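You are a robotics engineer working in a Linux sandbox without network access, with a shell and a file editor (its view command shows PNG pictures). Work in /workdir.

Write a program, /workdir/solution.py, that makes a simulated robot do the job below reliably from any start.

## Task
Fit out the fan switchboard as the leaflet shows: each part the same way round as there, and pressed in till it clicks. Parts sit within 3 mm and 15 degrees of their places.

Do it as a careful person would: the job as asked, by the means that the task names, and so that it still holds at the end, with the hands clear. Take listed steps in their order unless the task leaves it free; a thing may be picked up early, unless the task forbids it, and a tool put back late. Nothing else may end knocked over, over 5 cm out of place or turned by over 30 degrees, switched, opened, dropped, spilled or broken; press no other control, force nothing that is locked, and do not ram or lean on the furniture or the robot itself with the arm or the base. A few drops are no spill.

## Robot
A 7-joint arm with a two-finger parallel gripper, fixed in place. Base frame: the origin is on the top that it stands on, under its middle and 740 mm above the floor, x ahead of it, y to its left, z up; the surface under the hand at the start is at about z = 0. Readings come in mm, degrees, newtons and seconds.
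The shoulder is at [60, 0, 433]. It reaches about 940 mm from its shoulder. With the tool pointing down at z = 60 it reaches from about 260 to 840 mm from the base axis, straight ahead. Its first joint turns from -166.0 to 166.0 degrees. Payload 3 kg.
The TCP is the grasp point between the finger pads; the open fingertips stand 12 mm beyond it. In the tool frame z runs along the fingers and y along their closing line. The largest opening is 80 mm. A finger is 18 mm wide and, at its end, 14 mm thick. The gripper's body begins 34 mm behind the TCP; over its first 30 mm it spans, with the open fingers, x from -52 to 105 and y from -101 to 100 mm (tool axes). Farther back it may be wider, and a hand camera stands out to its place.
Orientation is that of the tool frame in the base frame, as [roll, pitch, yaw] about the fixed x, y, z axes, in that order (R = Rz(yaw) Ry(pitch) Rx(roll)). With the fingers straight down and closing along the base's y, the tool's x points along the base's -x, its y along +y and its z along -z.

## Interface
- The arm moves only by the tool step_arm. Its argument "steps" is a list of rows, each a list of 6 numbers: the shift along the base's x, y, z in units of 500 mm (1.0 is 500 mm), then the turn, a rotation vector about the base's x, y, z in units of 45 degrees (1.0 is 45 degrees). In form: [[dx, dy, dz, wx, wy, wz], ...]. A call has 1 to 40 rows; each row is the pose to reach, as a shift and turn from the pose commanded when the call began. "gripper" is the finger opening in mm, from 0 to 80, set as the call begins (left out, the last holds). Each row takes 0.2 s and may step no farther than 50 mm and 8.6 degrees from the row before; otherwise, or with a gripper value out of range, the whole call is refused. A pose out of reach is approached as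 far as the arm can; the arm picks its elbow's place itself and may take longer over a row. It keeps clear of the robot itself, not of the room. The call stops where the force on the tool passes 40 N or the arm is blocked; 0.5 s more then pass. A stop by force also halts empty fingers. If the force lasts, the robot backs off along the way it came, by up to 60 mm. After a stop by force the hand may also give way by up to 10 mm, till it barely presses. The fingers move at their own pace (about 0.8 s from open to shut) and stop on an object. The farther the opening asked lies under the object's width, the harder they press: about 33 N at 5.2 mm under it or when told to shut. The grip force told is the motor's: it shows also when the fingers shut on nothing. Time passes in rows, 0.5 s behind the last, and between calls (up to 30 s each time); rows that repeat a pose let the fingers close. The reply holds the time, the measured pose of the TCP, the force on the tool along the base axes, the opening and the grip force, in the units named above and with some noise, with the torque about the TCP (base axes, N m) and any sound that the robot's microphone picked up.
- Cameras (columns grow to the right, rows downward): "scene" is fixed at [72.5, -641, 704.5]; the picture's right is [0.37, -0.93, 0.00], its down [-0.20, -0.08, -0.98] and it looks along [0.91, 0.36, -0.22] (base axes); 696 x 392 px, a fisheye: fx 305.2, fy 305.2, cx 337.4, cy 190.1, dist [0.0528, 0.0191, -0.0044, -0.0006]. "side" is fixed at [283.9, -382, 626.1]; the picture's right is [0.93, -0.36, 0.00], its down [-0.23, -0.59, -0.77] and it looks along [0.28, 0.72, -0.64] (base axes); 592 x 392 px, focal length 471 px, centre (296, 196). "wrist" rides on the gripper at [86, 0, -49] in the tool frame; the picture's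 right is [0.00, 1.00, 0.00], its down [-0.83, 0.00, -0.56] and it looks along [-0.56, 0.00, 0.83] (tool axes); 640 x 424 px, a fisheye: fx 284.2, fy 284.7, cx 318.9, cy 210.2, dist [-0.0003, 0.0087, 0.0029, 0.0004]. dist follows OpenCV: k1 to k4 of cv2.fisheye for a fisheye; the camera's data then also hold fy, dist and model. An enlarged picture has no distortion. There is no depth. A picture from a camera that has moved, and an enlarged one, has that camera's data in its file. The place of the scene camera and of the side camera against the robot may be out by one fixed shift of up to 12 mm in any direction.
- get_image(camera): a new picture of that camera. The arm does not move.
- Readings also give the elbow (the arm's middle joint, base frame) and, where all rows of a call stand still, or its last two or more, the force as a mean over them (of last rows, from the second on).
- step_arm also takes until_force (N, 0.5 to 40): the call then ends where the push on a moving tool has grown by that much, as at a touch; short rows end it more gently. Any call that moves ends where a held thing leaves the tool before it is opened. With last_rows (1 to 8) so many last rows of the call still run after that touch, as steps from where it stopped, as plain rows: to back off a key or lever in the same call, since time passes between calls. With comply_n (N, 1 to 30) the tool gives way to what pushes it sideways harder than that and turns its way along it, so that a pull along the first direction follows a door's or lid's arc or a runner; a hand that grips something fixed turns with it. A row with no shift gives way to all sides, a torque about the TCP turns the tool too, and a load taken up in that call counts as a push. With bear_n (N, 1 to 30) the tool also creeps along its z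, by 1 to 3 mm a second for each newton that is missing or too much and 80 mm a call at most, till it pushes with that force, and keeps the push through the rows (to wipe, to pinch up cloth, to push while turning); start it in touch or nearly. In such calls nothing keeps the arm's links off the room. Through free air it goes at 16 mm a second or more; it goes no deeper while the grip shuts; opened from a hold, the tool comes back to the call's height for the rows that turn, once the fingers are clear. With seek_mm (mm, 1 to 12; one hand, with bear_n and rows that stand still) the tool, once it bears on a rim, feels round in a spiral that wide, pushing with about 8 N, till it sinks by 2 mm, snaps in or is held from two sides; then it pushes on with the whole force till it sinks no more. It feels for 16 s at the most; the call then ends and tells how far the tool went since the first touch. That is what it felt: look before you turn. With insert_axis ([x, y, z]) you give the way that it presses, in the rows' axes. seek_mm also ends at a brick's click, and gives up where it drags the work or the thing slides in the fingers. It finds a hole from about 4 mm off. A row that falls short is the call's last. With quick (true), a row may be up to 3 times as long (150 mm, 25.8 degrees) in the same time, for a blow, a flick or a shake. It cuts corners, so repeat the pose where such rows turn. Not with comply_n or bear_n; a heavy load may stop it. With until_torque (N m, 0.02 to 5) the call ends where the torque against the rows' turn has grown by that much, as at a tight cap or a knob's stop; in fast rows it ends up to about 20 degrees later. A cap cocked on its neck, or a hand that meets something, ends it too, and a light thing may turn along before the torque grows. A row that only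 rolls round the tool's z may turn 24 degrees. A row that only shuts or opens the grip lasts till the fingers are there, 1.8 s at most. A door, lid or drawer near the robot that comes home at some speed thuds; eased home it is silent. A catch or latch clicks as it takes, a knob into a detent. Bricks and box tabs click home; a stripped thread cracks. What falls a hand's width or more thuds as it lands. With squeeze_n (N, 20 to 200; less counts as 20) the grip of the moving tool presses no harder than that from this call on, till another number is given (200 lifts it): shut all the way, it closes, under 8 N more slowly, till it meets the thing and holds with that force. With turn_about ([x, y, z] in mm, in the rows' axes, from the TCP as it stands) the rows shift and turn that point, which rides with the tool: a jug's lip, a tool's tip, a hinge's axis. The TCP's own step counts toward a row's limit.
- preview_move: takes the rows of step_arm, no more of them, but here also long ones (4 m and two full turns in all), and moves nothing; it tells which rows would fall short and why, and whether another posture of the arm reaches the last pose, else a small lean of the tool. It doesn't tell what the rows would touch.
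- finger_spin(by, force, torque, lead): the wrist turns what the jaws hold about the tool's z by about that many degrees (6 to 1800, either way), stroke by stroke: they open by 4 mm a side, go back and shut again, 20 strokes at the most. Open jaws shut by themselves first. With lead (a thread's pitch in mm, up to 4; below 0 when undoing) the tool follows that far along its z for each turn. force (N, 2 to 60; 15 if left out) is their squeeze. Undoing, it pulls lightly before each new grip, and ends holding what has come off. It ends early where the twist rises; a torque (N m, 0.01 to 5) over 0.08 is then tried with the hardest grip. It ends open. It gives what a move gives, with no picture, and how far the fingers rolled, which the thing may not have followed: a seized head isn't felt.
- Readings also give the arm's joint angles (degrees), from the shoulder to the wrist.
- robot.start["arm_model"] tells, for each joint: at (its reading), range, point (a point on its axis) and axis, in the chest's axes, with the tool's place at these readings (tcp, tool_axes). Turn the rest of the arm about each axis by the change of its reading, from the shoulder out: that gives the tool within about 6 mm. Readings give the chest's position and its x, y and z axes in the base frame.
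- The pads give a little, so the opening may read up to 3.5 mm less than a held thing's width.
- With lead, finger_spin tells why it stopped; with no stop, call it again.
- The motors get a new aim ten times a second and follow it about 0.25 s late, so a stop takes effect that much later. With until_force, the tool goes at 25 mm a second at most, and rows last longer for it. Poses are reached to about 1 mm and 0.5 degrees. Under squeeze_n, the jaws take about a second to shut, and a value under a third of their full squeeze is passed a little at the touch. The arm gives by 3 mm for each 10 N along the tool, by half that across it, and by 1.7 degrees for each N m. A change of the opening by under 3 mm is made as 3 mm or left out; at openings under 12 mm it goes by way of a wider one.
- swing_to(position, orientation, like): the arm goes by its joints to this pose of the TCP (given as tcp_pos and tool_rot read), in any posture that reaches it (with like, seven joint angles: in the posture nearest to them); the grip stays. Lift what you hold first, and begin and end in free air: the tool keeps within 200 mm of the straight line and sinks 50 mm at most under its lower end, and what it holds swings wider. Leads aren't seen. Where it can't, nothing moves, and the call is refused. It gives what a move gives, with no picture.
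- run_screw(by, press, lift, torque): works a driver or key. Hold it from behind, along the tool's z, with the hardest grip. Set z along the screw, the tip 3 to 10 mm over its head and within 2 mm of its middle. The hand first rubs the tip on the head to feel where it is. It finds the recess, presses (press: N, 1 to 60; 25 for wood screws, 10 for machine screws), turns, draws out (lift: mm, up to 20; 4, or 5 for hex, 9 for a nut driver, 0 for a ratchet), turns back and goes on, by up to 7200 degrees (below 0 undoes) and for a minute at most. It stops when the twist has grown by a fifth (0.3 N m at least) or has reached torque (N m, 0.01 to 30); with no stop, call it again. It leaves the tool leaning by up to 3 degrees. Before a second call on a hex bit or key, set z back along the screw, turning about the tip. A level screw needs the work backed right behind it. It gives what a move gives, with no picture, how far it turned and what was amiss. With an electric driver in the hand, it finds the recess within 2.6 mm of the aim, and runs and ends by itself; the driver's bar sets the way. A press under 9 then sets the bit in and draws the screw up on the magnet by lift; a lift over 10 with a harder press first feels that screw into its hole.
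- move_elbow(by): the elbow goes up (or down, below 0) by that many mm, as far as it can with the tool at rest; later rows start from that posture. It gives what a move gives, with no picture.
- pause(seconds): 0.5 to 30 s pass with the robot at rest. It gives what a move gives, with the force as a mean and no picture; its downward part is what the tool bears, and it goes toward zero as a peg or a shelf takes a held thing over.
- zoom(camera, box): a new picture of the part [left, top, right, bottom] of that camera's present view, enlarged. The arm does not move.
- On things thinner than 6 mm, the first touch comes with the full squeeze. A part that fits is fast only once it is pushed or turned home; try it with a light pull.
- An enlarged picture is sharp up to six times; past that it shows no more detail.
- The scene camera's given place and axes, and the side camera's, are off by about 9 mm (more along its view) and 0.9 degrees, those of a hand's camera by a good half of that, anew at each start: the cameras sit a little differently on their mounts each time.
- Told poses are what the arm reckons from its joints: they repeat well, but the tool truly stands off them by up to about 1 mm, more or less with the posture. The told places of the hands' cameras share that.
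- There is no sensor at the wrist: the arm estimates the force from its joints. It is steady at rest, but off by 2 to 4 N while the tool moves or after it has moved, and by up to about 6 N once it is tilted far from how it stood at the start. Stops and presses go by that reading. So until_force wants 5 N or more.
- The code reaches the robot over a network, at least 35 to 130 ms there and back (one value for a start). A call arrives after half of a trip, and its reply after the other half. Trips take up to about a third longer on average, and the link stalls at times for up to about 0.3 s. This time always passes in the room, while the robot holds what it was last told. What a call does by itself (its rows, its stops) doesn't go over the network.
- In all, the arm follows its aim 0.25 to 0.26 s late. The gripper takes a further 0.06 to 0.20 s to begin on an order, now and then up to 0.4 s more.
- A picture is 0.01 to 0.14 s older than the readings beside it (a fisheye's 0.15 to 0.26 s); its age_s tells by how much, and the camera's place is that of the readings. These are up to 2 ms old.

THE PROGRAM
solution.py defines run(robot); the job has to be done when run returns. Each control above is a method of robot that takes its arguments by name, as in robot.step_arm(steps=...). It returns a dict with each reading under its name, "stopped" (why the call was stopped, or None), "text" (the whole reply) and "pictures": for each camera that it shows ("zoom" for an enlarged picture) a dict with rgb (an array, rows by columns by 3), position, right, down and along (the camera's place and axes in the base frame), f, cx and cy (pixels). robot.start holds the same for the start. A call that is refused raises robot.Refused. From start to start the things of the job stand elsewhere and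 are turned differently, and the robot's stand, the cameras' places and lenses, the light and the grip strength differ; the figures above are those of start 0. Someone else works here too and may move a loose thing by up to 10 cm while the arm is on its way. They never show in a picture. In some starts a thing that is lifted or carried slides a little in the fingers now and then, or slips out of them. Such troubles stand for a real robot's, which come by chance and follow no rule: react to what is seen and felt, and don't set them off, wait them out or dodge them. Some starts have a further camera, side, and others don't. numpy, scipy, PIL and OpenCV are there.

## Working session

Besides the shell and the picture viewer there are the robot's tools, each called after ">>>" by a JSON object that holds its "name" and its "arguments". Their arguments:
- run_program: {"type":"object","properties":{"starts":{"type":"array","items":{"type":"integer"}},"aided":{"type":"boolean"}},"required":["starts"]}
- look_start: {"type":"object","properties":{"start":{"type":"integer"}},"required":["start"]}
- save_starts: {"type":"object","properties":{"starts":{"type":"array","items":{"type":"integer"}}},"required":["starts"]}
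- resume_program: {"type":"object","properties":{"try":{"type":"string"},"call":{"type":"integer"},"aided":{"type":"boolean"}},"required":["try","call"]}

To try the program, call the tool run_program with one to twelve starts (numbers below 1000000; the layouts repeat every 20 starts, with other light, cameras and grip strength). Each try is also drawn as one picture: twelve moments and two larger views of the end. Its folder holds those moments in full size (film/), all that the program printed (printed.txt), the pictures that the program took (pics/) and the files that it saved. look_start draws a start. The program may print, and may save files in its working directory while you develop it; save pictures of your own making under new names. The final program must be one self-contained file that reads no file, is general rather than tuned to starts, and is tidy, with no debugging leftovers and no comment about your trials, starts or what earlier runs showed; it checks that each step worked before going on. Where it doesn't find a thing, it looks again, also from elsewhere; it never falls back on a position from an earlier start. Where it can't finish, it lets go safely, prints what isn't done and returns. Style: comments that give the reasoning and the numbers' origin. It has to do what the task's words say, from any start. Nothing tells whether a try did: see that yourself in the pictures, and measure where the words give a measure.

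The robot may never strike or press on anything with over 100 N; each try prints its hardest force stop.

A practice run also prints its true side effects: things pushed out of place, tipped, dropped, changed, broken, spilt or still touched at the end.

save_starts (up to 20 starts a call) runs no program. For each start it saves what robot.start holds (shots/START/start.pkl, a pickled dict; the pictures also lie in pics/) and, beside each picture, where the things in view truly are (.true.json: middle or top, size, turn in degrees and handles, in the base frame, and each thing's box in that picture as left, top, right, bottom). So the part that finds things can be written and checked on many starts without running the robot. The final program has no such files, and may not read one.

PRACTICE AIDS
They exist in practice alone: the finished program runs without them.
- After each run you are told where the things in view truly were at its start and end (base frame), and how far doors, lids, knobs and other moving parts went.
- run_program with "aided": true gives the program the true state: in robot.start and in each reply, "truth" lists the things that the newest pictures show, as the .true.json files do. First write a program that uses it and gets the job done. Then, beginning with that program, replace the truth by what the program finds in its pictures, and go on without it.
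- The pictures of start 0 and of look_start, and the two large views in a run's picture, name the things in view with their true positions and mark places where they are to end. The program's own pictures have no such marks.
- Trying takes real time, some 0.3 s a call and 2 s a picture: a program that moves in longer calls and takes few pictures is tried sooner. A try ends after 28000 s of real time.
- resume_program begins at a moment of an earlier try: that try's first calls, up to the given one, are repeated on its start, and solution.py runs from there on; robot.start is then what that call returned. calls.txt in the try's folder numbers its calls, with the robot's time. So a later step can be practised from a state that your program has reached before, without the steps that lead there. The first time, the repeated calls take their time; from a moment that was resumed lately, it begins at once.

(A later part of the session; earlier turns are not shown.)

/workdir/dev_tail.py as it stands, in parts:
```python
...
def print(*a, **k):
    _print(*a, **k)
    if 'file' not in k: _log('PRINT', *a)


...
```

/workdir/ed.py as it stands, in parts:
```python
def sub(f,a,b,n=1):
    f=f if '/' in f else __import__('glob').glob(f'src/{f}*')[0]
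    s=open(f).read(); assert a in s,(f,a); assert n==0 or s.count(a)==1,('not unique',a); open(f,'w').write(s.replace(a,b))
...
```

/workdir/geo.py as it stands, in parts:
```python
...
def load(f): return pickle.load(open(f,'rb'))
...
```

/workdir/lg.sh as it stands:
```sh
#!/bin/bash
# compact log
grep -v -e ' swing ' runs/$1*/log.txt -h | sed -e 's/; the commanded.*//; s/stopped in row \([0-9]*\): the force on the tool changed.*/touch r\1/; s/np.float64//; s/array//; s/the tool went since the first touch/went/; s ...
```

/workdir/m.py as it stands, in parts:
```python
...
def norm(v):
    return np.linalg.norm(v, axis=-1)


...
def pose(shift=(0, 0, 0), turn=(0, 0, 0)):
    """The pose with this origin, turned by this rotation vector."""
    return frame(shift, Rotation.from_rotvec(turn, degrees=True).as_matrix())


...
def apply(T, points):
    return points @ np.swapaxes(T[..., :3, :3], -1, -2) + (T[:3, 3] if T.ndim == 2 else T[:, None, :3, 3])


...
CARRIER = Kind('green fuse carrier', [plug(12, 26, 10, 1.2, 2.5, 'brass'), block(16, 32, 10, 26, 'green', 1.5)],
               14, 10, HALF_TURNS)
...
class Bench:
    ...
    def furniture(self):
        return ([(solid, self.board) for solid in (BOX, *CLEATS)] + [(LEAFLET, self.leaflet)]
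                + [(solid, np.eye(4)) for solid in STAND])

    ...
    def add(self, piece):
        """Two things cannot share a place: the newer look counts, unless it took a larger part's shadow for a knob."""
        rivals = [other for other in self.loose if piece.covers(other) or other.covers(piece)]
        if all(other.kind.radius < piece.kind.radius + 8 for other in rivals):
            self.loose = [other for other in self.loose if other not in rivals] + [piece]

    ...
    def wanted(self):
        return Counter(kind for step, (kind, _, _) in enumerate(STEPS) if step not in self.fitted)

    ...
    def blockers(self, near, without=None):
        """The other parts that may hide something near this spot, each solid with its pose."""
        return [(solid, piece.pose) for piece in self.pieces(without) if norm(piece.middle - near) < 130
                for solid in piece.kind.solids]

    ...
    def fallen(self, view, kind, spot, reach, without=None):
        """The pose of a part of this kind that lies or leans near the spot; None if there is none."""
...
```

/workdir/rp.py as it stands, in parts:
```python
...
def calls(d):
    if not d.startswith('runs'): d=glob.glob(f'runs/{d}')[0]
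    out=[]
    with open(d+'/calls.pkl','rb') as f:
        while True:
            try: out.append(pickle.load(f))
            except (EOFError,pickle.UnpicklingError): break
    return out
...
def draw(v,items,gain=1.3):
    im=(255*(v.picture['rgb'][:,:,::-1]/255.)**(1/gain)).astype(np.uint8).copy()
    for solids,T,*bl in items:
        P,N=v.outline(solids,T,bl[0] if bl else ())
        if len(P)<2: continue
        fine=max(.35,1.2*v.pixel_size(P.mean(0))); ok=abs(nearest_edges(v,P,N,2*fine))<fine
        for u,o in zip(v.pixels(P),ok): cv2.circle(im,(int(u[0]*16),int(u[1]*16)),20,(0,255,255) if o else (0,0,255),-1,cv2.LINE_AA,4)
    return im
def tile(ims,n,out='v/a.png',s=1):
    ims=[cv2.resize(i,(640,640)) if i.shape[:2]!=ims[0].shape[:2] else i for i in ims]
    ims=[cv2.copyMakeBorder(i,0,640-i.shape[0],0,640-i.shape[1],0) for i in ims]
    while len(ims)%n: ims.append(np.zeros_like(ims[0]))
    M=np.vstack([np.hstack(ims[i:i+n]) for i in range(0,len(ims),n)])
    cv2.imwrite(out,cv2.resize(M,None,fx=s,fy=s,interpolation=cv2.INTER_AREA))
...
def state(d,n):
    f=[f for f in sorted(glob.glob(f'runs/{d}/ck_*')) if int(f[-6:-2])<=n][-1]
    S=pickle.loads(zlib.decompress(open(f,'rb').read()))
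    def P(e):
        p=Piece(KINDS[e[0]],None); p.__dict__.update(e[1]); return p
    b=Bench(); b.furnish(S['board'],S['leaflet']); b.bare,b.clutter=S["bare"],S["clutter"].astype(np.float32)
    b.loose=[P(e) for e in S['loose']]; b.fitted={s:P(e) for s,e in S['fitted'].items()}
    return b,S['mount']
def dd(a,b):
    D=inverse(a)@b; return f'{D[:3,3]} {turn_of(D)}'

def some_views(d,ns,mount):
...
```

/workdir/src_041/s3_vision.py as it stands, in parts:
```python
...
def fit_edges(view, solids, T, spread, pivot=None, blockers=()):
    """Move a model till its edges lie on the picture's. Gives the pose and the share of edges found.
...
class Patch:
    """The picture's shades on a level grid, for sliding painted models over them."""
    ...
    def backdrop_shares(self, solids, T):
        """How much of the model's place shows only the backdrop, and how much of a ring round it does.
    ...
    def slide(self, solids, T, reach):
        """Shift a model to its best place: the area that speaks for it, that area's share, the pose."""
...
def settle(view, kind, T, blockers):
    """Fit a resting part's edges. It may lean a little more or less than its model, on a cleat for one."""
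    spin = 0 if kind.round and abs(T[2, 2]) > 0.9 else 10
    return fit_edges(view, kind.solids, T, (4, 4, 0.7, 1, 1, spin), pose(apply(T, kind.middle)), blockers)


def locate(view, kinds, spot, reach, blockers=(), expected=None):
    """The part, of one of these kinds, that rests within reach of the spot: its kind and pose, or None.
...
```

```bash
cd /workdir; ./lg.sh 043_start5090 190 | grep -B6 -A4 'passed its limit'; echo ------; ./lg.sh 043_start5001 170 | grep -B8 -A8 'SETBACK.*cannot be got'; echo -----; ./lg.sh 043_start5208 170 | grep -B5 -A8 'SETBACK.*no way'
```

```text
== 567 t974 step 6 green fuse carrier [605.1 229.5 0. ] up1.00 y-37
 confirm 571 [-0.9 -0.2 -0.6] [-0. 0.7 0.3] [0.73, 0.71, 0.54]
 take 576 [ 23. 592. 25. 0. 0. -30.] w 32.0 reads 31.2 cost 0.0
 seat [0.7 0.8 0.1] [0. 0. 0.2] [0.95]
 line_up 580 in hand [-0.8 0. -0.7] [-0.1 -0.6 -0.1] [0.99, 0.83] home [ 1.6 -1.1 33.9] [ 0.1 -0.4 -0. ]
 call 582 t 995.5 {'until_force': 8} [420.2, -32.9, 78.6] F [-1.0, -1.5, 2.5] w 31.2 touch r4
 call 585 t 1001.0 {'bear_n': 30, 'seek_mm': 3} [419.8, -32.2, 70.2] F [-1.2, -1.4, 0.9] w 31.2 went: [-0.5, 0.5, -7.8]|heard: snap|stopped in row 10: the force on the tool passed its limit 
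 press 586 True [-1.4 0.2 1.1] [0.3 0.1 0. ] F [-1.0, -1.1, -0.1]
 seat [ 1.1 1. -0. ] [ 0. 0. -0.1] [0.96]
 verify 589 [ 0.2 0.1 -0.4] [-0.1 0.2 0.1] [0.96, 1.0] clicked
== 589 t1005 step 7 cream fan regulator [254.7 133.4 0.1] up1.00 y147
------
 fallen 477 green fuse carrier 25 [-149. -195.9 3.8] up0.95 y-32
 confirm 477 [ 4.2 -4.9 18.5] [-11.6 -94.8 -14.6] [0.99, 1.0, 0.53]
 fallen 483 green fuse carrier 25 [-135.4 -183.9 8. ] up0.00 y-30
 confirm 483 [-16.7 3.8 7.3] [12.5 95. 13.7] [0.53, 0.37, 0.37]
 fallen 489 green fuse carrier 25 [-142.5 -200.7 2.3] up0.98 y-28
 confirm 489 [ 5.7 2.3 18.1] [ 6. -96.4 7.8] [0.99, 0.51, 0.56]
 fallen 497 green fuse carrier 25 [-137. -182.8 8. ] up0.00 y-29
 confirm 497 [-17.5 -2.8 8.3] [-6.5 96.5 -7.2] [0.93, 0.22, 0.27]
 SETBACK 497 in advance the green fuse carrier cannot be got at
PRINT Step 7: the green fuse carrier cannot be got at.
 scan 504 [479. 429.] + [] - []
== 504 t880 step 6 green fuse carrier [484.2 414.5 8. ] up0.00 y-164
 confirm 512 [-0.2 0.8 0.8] [-0.7 0.8 -0. ] [0.27, 0.86, 0.87]
 take 517 [ 46. 602. 16. -28. 16. 120.] w 32.0 reads 31.6 cost 5.0
 put 533 [ 46. 586. 67. 25. 43. 30.]
== 533 t927 step 6 green fuse carrier [461.8 420.5 0. ] up1.00 y-74
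 confirm 543 [ 1.5 0.8 -0.6] [-0.1 -0. -0.1] [0.75, 0.73, 0.39]
-----
== 683 t1166 step 10 black dimmer knob [ 62.9 -265.3 -0.1] up1.00 y90
 confirm 687 [-1.1 -0.5 -0.3] [-0.1 0.1 0. ] [1.0, 0.54, 0.78]
 take 692 [-90. 266. 18. 0. 0. 0.] w 17.9 reads 17.2 cost 2.6
 PREVIEW 693 (row 1: joint 4 at its end (1 is at the shoulder); short by 6.0 mm and 0.0 degrees; another posture of the arm reaches the last pose)
 PREVIEW 694 (row 1: joint 4 at its end (1 is at the shoulder); short by 6.0 mm and 0.0 degrees; another posture of the arm reaches the last pose)
 SETBACK 694 in carry there is no way to carry the part on
PRINT Step 11: there is no way to carry the part on.
 PREVIEW 698 (row 1: joint 1, 5, 6 at its end (1 is at the shoulder); short by 108.0 mm and 0.0 degrees; another posture of the arm reaches the last pose)
 put 706 [-78. 396. 64. 0. -0. 0.]
 scan 714 [ 62. -266.] + [] - []
== 714 t1222 step 10 black dimmer knob [ 140. -388. 0.] up1.00 y102
 confirm 722 [ 0.1 -0.7 -0.4] [-0. -0.1 0.3] [0.72, 1.0, 1.0]
 take 727 [-78. 397. 18. 0. 0. -0.] w 17.9 reads 17.2 cost 0.0
 seat [ 0.4 0.2 -0.1] [-0. -0. -0.1] [0.81]
```

```bash
cd /workdir; for f in runs/0{2,3,4}*/log.txt; do awk -v f=$f '/^==/{p=$6" "$7" "$8} /passed its limit/{match($0,/limit at [0-9]+ N/); s=substr($0,RSTART+9,RLENGTH-9); match($0,/\{[^}]*\}/); print substr(f,6,14), p, substr($0,RSTART,RLENGTH), s}' $f; done; grep -h "bear_n': 30, 'seek" runs/04[13]*/log.txt | wc -l; sed -n '/def press_in/,/return arm.clicked/p' src/s7_job.py | head -14; python - <<'E'
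from rp import *
with open('runs/043_start5090/calls.pkl','rb') as f:
    for n in range(587):
        name,kw,r=pickle.load(f)
        if n>=582 and 'text' in r: print(n,name,{k:v for k,v in kw.items() if k!='steps'},r['tcp_pos'],r['wrist_force'],r['clock'],(r['stopped'] or '')[:300])
E
```

```text
020_start52/lo black dimmer knob {'until_force': 8} 40 N
021_start68/lo green fuse carrier {'bear_n': 30, 'seek_mm': 3} 48 N
021_start79/lo red indicator [516. {} 43 N
021_start79/lo white socket [437.4 {'bear_n': 30, 'seek_mm': 3} 58 N
023_start144/l  {'gripper': 80} 40 N
023_start144/l   40 N
023_start144/l   40 N
023_start144/l  {'gripper': 80} 40 N
023_start144/l   40 N
023_start144/l   40 N
037_start2022/ green fuse carrier {'until_force': 8} 40 N
037_start78/lo green fuse carrier {'bear_n': 30, 'seek_mm': 3} 45 N
038_start3155/ green fuse carrier {'bear_n': 30, 'seek_mm': 3} 47 N
041_start4048/ green fuse carrier {'bear_n': 30, 'seek_mm': 3} 40 N
041_start4113/ green fuse carrier {'until_force': 8} 40 N
043_start5090/ green fuse carrier {'bear_n': 30, 'seek_mm': 3} 57 N
285
    def press_in(self, home):
        """Push the part down till it clicks. Tells whether it went in; if not, it is still held over the rim."""
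        arm = self.arm
        piece, hold = self.load
        arm.clicked = False
        arm.feel(home)
        self.check_grip()
        if not arm.clicked:
            # The push needs the hardest grip. A small spiral finds the hole if the part has landed on its rim.
            arm.wait(gripper=0)
            arm.wait(10, bear_n=PUSH, seek_mm=3)
            arm.ease()
        for last_try in (False, True):
            height = arm.tool[2, 3] - home[2, 3]
582 step_arm {'until_force': 8} [420.2, -32.9, 78.6] [-1.0, -1.5, 2.5] 995.5 stopped in row 4: the force on the tool changed by as much as was asked; the commanded pose now lies on the row's line, as far along as the tool got
583 step_arm {} [420.2, -32.9, 78.8] [-0.9, -1.7, 1.1] 996.4 
584 step_arm {'gripper': 0} [420.2, -32.9, 79.0] [-0.7, -1.6, 0.8] 997.6 
585 step_arm {'bear_n': 30, 'seek_mm': 3} [419.8, -32.2, 70.2] [-1.2, -1.4, 0.9] 1001.0 stopped in row 10: the force on the tool passed its limit at 57 N (the readings are from after the stop); the commanded pose is now the measured one
586 step_arm {} [419.8, -32.2, 70.2] [-1.0, -1.1, -0.1] 1001.9 
```

```bash
cd /workdir; ./lg.sh 043_start5001 170 | grep -B14 'fallen 477' | cut -c1-150; cat > e58.py <<'E'
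from rp import *
b,mount=state('043_start5001',504)
p=[p for p in b.loose if p.kind is CARRIER][0]
V=some_views('043_start5001',[477,483,489,497,512,543],mount)
ims=[draw(v,[(p.kind.solids,p.pose)] if n in(497,512) else []) for n,v in V.items()]
tile(ims,3,s=.6)
E
python e58.py
```

```text
 confirm 433 [ 7.6 0.5 18.1] [ 0.2 -90.3 -0.4] [0.88, 0.41, 0.32]
 confirm 437 [-18.1 -0.5 7.6] [-0.1 90.2 0.3] [0.32, 0.29, 0.8]
 fallen 441 green fuse carrier 25 [-137.3 -182.5 8.9] up0.06 y-31
 confirm 441 [-1.3 -1.1 -0.3] [ 1. -3.8 -5.8] [0.94, 0.4, 0.86]
 fallen 445 green fuse carrier 25 [-135.7 -181.7 8. ] up0.00 y-31
 confirm 445 [ 0.7 1.1 -1.6] [0.4 3.6 5.7] [0.52, 0.41, 0.64]
 confirm 452 [-1.2 0.3 -0.5] [ -0.8 0.4 -179.9] [0.64, 0.92, 0.98]
 take 457 [ 42. 473. 28. 0. 0. 78.] w 45.0 reads 44.5 cost 0.0
 put 465 [ 55. 446. 73. -0. -1. -0.]
== 465 t810 step 6 green fuse carrier [484.1 412.8 8. ] up0.00 y-165
 fallen 469 green fuse carrier 25 [-145.8 -200.8 0.9] up0.98 y-30
 confirm 469 [ 7.1 1. 21.6] [ -0.7 -100.7 1.2] [0.3, 0.7, 0.97]
 fallen 473 green fuse carrier 25 [-135.8 -182.1 8. ] up0.00 y-29
 confirm 473 [-19.5 -0.4 10.9] [ -0.6 100.7 0.3] [0.22, 0.4, 0.42]
 fallen 477 green fuse carrier 25 [-149. -195.9 3.8] up0.95 y-32
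```

View /workdir/v/a.png

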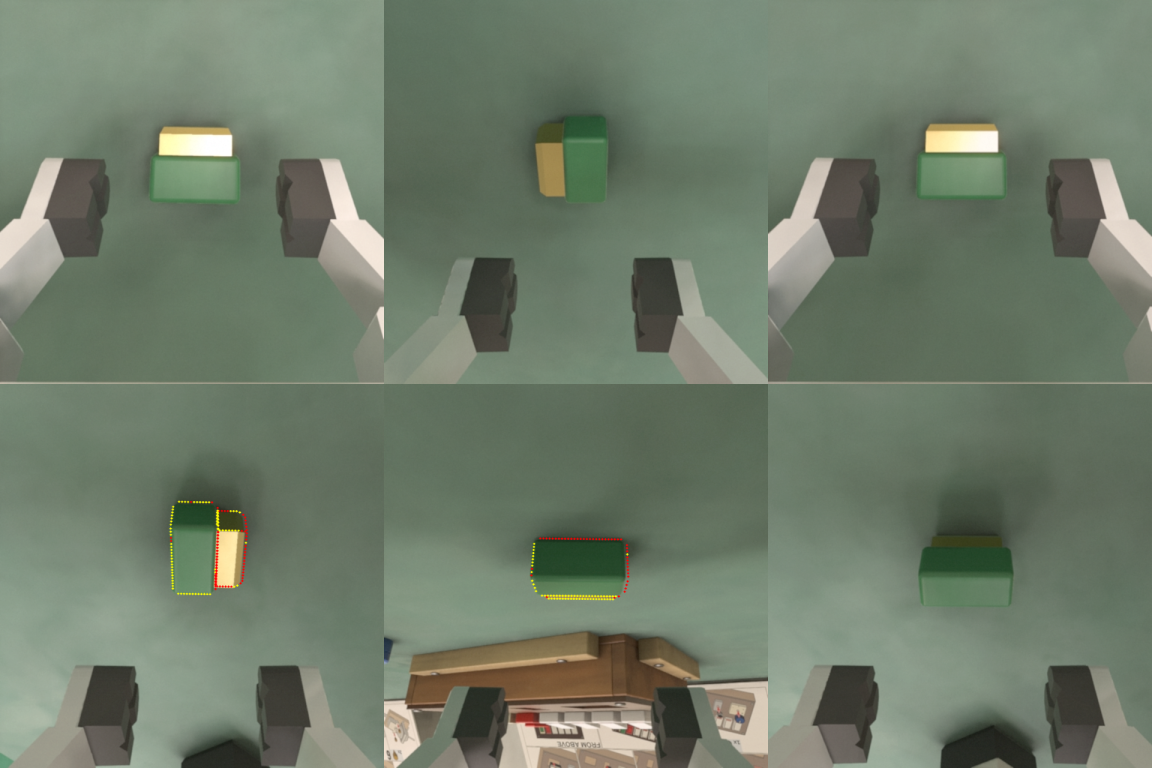

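```bash
cd /workdir; cat > e59.py <<'E'
from rp import *
b,mount=state('043_start5001',504)
p=[p for p in b.loose if p.kind is CARRIER][0]
ns=[469,473,477,483,489,497,512]
V=some_views('043_start5001',ns,mount)
for n,v in V.items():
    bl=b.furniture()+b.blockers(p.middle,p)
    T,s=settle(v,p.kind,p.pose,bl)
    area=Patch(v,p.middle,1.25,bl,('table',))
    f=locate(v,b.wanted(),p.middle*(1,1,0),25,bl,p.kind)
    F=b.fallen(v,p.kind,p.middle,25,p)
    print(n,round(s,2),dd(p.pose,T),np.round(area.slide(p.kind.solids,T,0)[:2],2),np.round(area.backdrop_shares(p.kind.solids,T),2),None if f is None else dd(p.pose,f[1]),
      None if F is None else (round(F[2,2],2),round(fit_edges(v,p.kind.solids,F,(.1,.1,.1,.1,.1,.1),F,bl)[1],2),np.round(area.slide(p.kind.solids,F,0)[:2],2)))
E
python e59.py; sed -n '/^def locate_fallen/,/^def [a-z_]*(/p' src/s3_vision.py | head -40;  ./lg.sh 043_start5001 170 | grep -B14 'confirm 433' | cut -c1-150
```

```text
469 0.69 [0.32 0.74 0.1 ] [ 0.31 -0.37 -0.  ] [200.06   0.21] [0.08 1.  ] None (np.float64(1.0), np.float64(0.15), array([18.21,  0.02]))
473 0.7 [0.36 0.64 0.09] [ 0.25  0.26 -0.04] [793.88   0.64] [0.1 1. ] [0.36 0.63 0.08] [ 0.36  0.25 -0.07] (np.float64(0.0), np.float64(0.52), array([765.23,   0.61]))
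477 0.7 [ 0.31  0.82 -0.21] [ 0.18 -0.39 -0.03] [179.37   0.19] [0.08 1.  ] None (np.float64(0.99), np.float64(0.41), array([133.13,   0.18]))
483 0.9 [0.22 0.81 0.19] [ 0.32 -0.1  -0.16] [823.86   0.68] [0.08 1.  ] [0.15 0.94 0.19] [ 0.18  0.03 -0.08] (np.float64(0.0), np.float64(0.33), array([724.89,   0.59]))
489 0.77 [0.4  0.77 0.03] [ 0.21 -0.51 -0.04] [197.15   0.21] [0.09 1.  ] None (np.float64(0.99), np.float64(0.46), array([148.74,   0.2 ]))
497 0.8 [0.26 0.69 0.55] [0.6  0.19 0.14] [541.38   0.45] [0.08 1.  ] None (np.float64(0.0), np.float64(0.59), array([527.11,   0.44]))
512 0.86 [-0.24  0.73  0.83] [-0.74  0.8  -0.04] [1177.78    0.59] [0.1 1. ] [-0.23  0.77  0.82] [-0.67  0.79 -0.  ] (np.float64(-0.0), np.float64(0.63), array([1184.87,    0.6 ]))
def locate_fallen(view, kind, spot, reach, blockers, scenery):
    """The pose of a part that may lean any way, on a rim, in a hole or on other parts; None if it is not seen.

    Its middle is sought at about the spot's height. `scenery` lists the known things round it, as (solids, pose).
    """
    # The first round only finds the place, since a part looks turned when seen from another angle.
    for reach in (reach, 15):
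        area = Patch(view, spot, (reach + 50) / 64, blockers, ('table', 'wood'))
        for solids, T in scenery:
            area.expect(solids, T)
        if not any(area.shows(solid.colour, reach + kind.radius) for solid in kind.solids[:2]):
            return None
        guesses = sorted((area.slide(kind.solids, pose(spot) @ T, reach) for T in leanings(kind)),
                         key=lambda guess: -guess[0])
        spot = apply(guesses[0][2], kind.middle)
    # The best guesses climb to their best colour match and are then judged by their edges as well.
    fits = []
    for guess in guesses[:12]:
        for step in (12, 6, 3):
            middle = apply(guess[2], kind.middle)
            turned = [pose(middle, step * axis) @ pose(-middle) @ guess[2] for axis in (X, -X, Y, -Y, Z, -Z)]
            guess = max([guess] + [area.slide(kind.solids, T, 5) for T in turned], key=lambda guess: guess[0])
        T = guess[2]
        for spread in ((1.5, 1.5, 20, 12, 12, 12), (3, 3, 20, 4, 4, 4)):
            middle = apply(T, kind.middle)
            sight = pose(middle, tipping(Z, unit(view.eye - middle)))
            T, support = fit_edges(view, kind.solids, T, spread, sight, blockers)
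        score, share, _ = area.slide(kind.solids, T, 0)
        fits.append((score * support ** 2, share, support, T))
    _, share, support, T = max(fits, key=lambda fit: fit[0])
    return T if share > 0.25 and support > 0.6 else None


def board_guesses(view):
 call 391 t 674.9 {'bear_n': 30, 'seek_mm': 3} [489.3, 109.6, 57.7] F [2.5, 0.0, -5.2] w 44.1 went: [-1.2, 1.2, -6.7]|heard: snap|sank
 press 392 True [-0.1 1.3 0.3] [ 0.2 -0. 0. ] F [1.9, -1.8, -1.8]
 seat [ 1.5 -1.1 -0. ] [ 0. 0.1 -0.2] [0.92]
 verify 395 [ 0.1 -0.1 0.4] [ 0. -0.2 0.3] [0.92, 0.86] clicked
== 395 t679 step 6 green fuse carrier [828.7 355.8 7.9] up0.00 y-14
 confirm 401 [-0. 1.4 0.4] [ 0.1 0.6 -0.4] [0.86, 0.98, 0.95]
 take 406 [ 24. 838. 16. -28. -35. -142.] w 26.1 reads 25.4 cost 4.6
 call 414 t 720.4 {'until_force': 8} [486.9, 428.7, 21.9] F [0.6, -1.3, -0.3] w 25.0 touch r8
 put 417 [ 45. 605. 67. 22. 39. 30.]
== 417 t725 step 6 green fuse carrier [487.5 415.7 8. ] up0.00 y-164
 fallen 423 green fuse carrier 25 [-145.6 -197.7 0. ] up1.00 y-30
 confirm 423 [ 8. 3.3 17. ] [ 0.5 -90. -0.5] [1.0, 0.48, 1.0]
 confirm 429 [-17.1 0.4 7.6] [-0.9 90.3 1. ] [1.0, 0.34, 0.77]
 fallen 433 green fuse carrier 25 [-145. -199.3 0. ] up1.00 y-30
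 confirm 433 [ 7.6 0.5 18.1] [ 0.2 -90.3 -0.4] [0.88, 0.41, 0.32]
```

```bash
cd /workdir; cat > e60.py <<'E'
from rp import *
import re
# every confirm that used `fallen`: compare the edge support of the expected pose and of the fallen one
for d in sorted(glob.glob('runs/03[378]*')+glob.glob('runs/04[13]*')):
    L=open(d+'/log.txt').read().splitlines()
    ns=[int(l.split()[1]) for l,k in zip(L,L[1:]) if l.split()[:1]==['fallen'] and 'None' not in l and k.split()[:2]==['confirm',l.split()[1]]]
    if not ns: continue
    name=d[5:]; done=set()
    for n in ns:
        f=[f for f in sorted(glob.glob(f'{d}/ck_*')) if int(f[-6:-2])<=n][-1]
        if f in done: continue
        done.add(f)
        b,mount=state(name,n); v=some_views(name,[n],mount)[n]
        kn=[l for l in L if l.split()[:2]==['fallen',str(n)]][0]
        p=min((p for p in b.loose if p.kind.name in kn),key=lambda p:norm(p.middle-v.eye))
        bl=b.furniture()+b.blockers(p.middle,p)
        T,s=settle(v,p.kind,p.pose,bl); F=b.fallen(v,p.kind,p.middle,25,p)
        if F is None: continue
        print(name,n,p.kind.name,'perched' if p.perched else 'flat',round(s,2),round(settle(v,p.kind,F,bl)[1],2),'moved',norm(apply(F,p.kind.middle)-p.middle).round(),'axis',np.degrees(np.arccos(np.clip(F[:3,2]@p.pose[:3,2],-1,1))).round(),flush=True)
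E
timeout 550 python e60.py
```

```text
033_start2065 712 white socket flat 0.57 1.0 moved 2.0 axis 0.0
033_start2151 510 grey dimmer flat 0.58 0.53 moved 1.0 axis 1.0
033_start2193 468 green fuse carrier flat 0.81 0.81 moved 2.0 axis 0.0
037_start2065 672 white socket flat 0.5 1.0 moved 1.0 axis 0.0
037_start93 474 green fuse carrier flat 0.77 0.88 moved 10.0 axis 57.0
038_start3230 491 green fuse carrier flat 0.84 0.84 moved 1.0 axis 0.0
043_start5001 423 green fuse carrier flat 0.84 0.55 moved 7.0 axis 90.0
043_start5001 469 green fuse carrier flat 0.7 0.58 moved 8.0 axis 101.0
043_start5069 477 cream fan regulator flat 0.64 0.96 moved 0.0 axis 0.0
043_start5115 495 green fuse carrier flat 0.32 0.85 moved 33.0 axis 90.0
043_start5158 477 green fuse carrier flat 0.82 0.82 moved 2.0 axis 0.0
```

```bash
cd /workdir; python - <<'E'
from ed import sub
sub('s7','''            found = None if fallen is None else (piece.kind, fallen)
''','''            if fallen is not None:
                # In glare a wrong pose may match the colours best, so the edges decide.
                found = piece.kind, (fallen if settle(view, piece.kind, fallen, blockers)[1] > support else T)
''')
E
./build.sh; awk 'length>120' m.py; cp m.py solution.py; cp -r src src_044; python -m pyflakes solution.py 2>&1 | head; grep -n -i -E "open\(|pickle|import |truth|trial|\bruns?\b|\bstarts?\b|debug|print\(" solution.py | cut -c1-170; wc solution.py; sed -n 1,60p src/s2_models.py
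```

```text
import 0.5
python3.13: No module named pyflakes
11:import contextlib
12:import itertools
13:from collections import Counter
15:import cv2
16:import numpy as np
17:from scipy import fft, ndimage
18:from scipy.spatial import ConvexHull
19:from scipy.spatial.transform import Rotation
129:        """Whether the sight line from the eye to each point runs through the solid."""
157:        start, end, left, right = solid.edges.transpose(1, 0, 2)
158:        sight = unit(eye - start)
161:        side = np.cross(end - start, sight)
166:        spots = start[edge] + (end - start)[edge] * along[:, None] + solid.fillet * outward
473:            trials = np.zeros((15 ** 3, 6))
475:            trials[:, loosest] = np.mgrid[-1:1:15j, -1:1:15j, -1:1:15j].reshape(3, -1).T * (spread * extent)[loosest]
476:            shifts = trials @ effect.T
482:            far = (change + trials) / np.maximum(spread, 1e-6)
483:            change = change + trials[np.argmax(scores - 0.02 * dot(far, far))]
500:    """A square of points in a level plane; rows run along y and columns along x."""
653:            # A part stands free; what runs on past the outline belongs to something larger.
762:    trials = np.array([board @ pose((x, y, 0), yaw * Z)
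764:    on_paper = view.shades(apply(trials, paper))
766:    scores = pale.mean(1) - misfit(view.shades(apply(trials, table)), 'table').mean(1)
769:    best = trials[scores > scores.max() - 0.03]
774:# Link lengths and joint ranges are those of robot.start["arm_model"], the ranges less 2 degrees.
788:    Roll is 0 with the camera toward the robot and runs with the last joint, so it is cut where
867:def between(start, goal, step, turn=7.0):
869:    shift, rotation = difference(start, goal)
871:    return [frame(start[:3, 3] + shift * s, pose(turn=rotation * s)[:3, :3] @ start[:3, :3])
879:        self.robot, self.reading = robot, robot.start
880:        self.lens = robot.start['pictures']['wrist']
1126:    def routes(self, start, goal, opening, load=None):
1127:        """The two best free ways from start to a point above the goal: straight up, then across.
1132:        a, b = polar(start), polar(goal)
1969:                        print(f'Step {step + 1}: no {kind.name} is to be seen.')
1977:                print(f'Step {step + 1}: {trouble}.')
1999:def run(robot):
2006:                print(f'Survey: {trouble}.')
2013:        print(f'Not fitted: {", ".join(left)}.' if left else 'All parts are fitted.')
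  2013  13431 104104 solution.py
# ---------------------------------------------------------------- the things
# Sizes are measured on close-up pictures. A part's frame has its origin in the
# middle of its foot, z toward its face, and x and y as the board's when fitted.

class Kind:
    """The shape of a part, and how it is held and told apart from its turned twins.

    grip: the fingertips stay above this height, to clear the seat even if the part slides up in the push
    depth: how far it slides in, or on, till it is home
    turns: turns about z that leave the outline the same
    marks: painted patches that show which way round it is
    """

    def __init__(self, name, solids, grip, depth, turns, marks=()):
        self.name, self.solids, self.marks = name, solids, list(marks)
        self.grip, self.depth, self.turns = grip, depth, list(turns)
        self.round = len(self.turns) > 4
        self.corners = np.vstack([solid.corners for solid in solids])
        self.middle = np.average([solid.corners.mean(0) for solid in solids], 0, [s.volume for s in solids])
        self.radius = norm(self.corners - self.middle).max()
        # The ways it can lie, each as the direction that then points down: upright
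        # first, then on a side, on an end and on its face.
        planes = ConvexHull(self.corners).equations
        self.downs = []
        for down in (-Z, X, Y, Z + 0.2 * X, Z + 0.2 * Y):
            for _ in range(5):
                rate = planes[:, :3] @ down
                way = -(planes[:, :3] @ self.middle + planes[:, 3]) / np.maximum(rate, 1e-6)
                down = planes[np.argmin(way), :3]
            if all(down @ other < 0.98 and not (self.round and abs(down[2] - other[2]) < 0.1)
                   for other in self.downs):
                self.downs.append(down)

    def flipped(self, T):
        return T @ pose(self.middle, 180 * X) @ pose(-self.middle)

    def twins(self, T):
        """The poses with the same outline as T. A part on its face has no twin: what stands out there tilts it."""
        return [T @ pose(turn=turn * Z) for turn in (self.turns if T[2, 2] > -0.5 else [0])]

    def twin(self, T, like):
        """Of the poses that have the same outline as T, the one nearest to `like`."""
        if self.round and T[:3, 2] @ like[:3, 2] < -0.5:
            T = self.flipped(T)
        return min(self.twins(T), key=lambda twin: norm(difference(like, twin)[1]))

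    def resting(self, down, spot, yaw):
        """The pose in which it lies with `down` downward and its middle over the spot."""
        T = pose(turn=yaw * Z) @ pose(turn=tipping(down, -Z))
        T[:3, 3] = spot - np.append(apply(T, self.middle)[:2], apply(T, self.corners)[:, 2].min())
        return T

    def settled(self, T):
        """The pose that it drops into when it is let go on the table, nearly at rest."""
        downs = [pose(turn=turn * Z)[:3, :3] @ down for down in self.downs for turn in self.turns]
        down = min((T[:3, :3] @ down for down in downs), key=lambda down: down[2])
        foot = apply(T, self.middle) * (1, 1, 0)
        T = pose(foot, tipping(down, -Z)) @ pose(-foot) @ T
        return raised(T, -apply(T, self.corners)[:, 2].min())
```

```bash
cd /workdir; python - <<'E'
import ast,re
src=open('solution.py').read(); t=ast.parse(src)
names=set()
for n in ast.walk(t):
    if isinstance(n,(ast.FunctionDef,ast.ClassDef)): names.add(n.name)
    elif isinstance(n,ast.Name) and isinstance(n.ctx,ast.Store): names.add(n.id)
    elif isinstance(n,ast.Attribute) and isinstance(n.ctx,ast.Store): names.add(n.attr)
    elif isinstance(n,ast.arg): names.add(n.arg)
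print([n for n in names if len(re.findall(r'\b'+n+r'\b',src))<2])
E
cmp m.py solution.py && md5sum solution.py
```

```text
['FINGERTIP', 'KINDS']
e8a93630a97c70e7ac61f9f084277d98  solution.py
```

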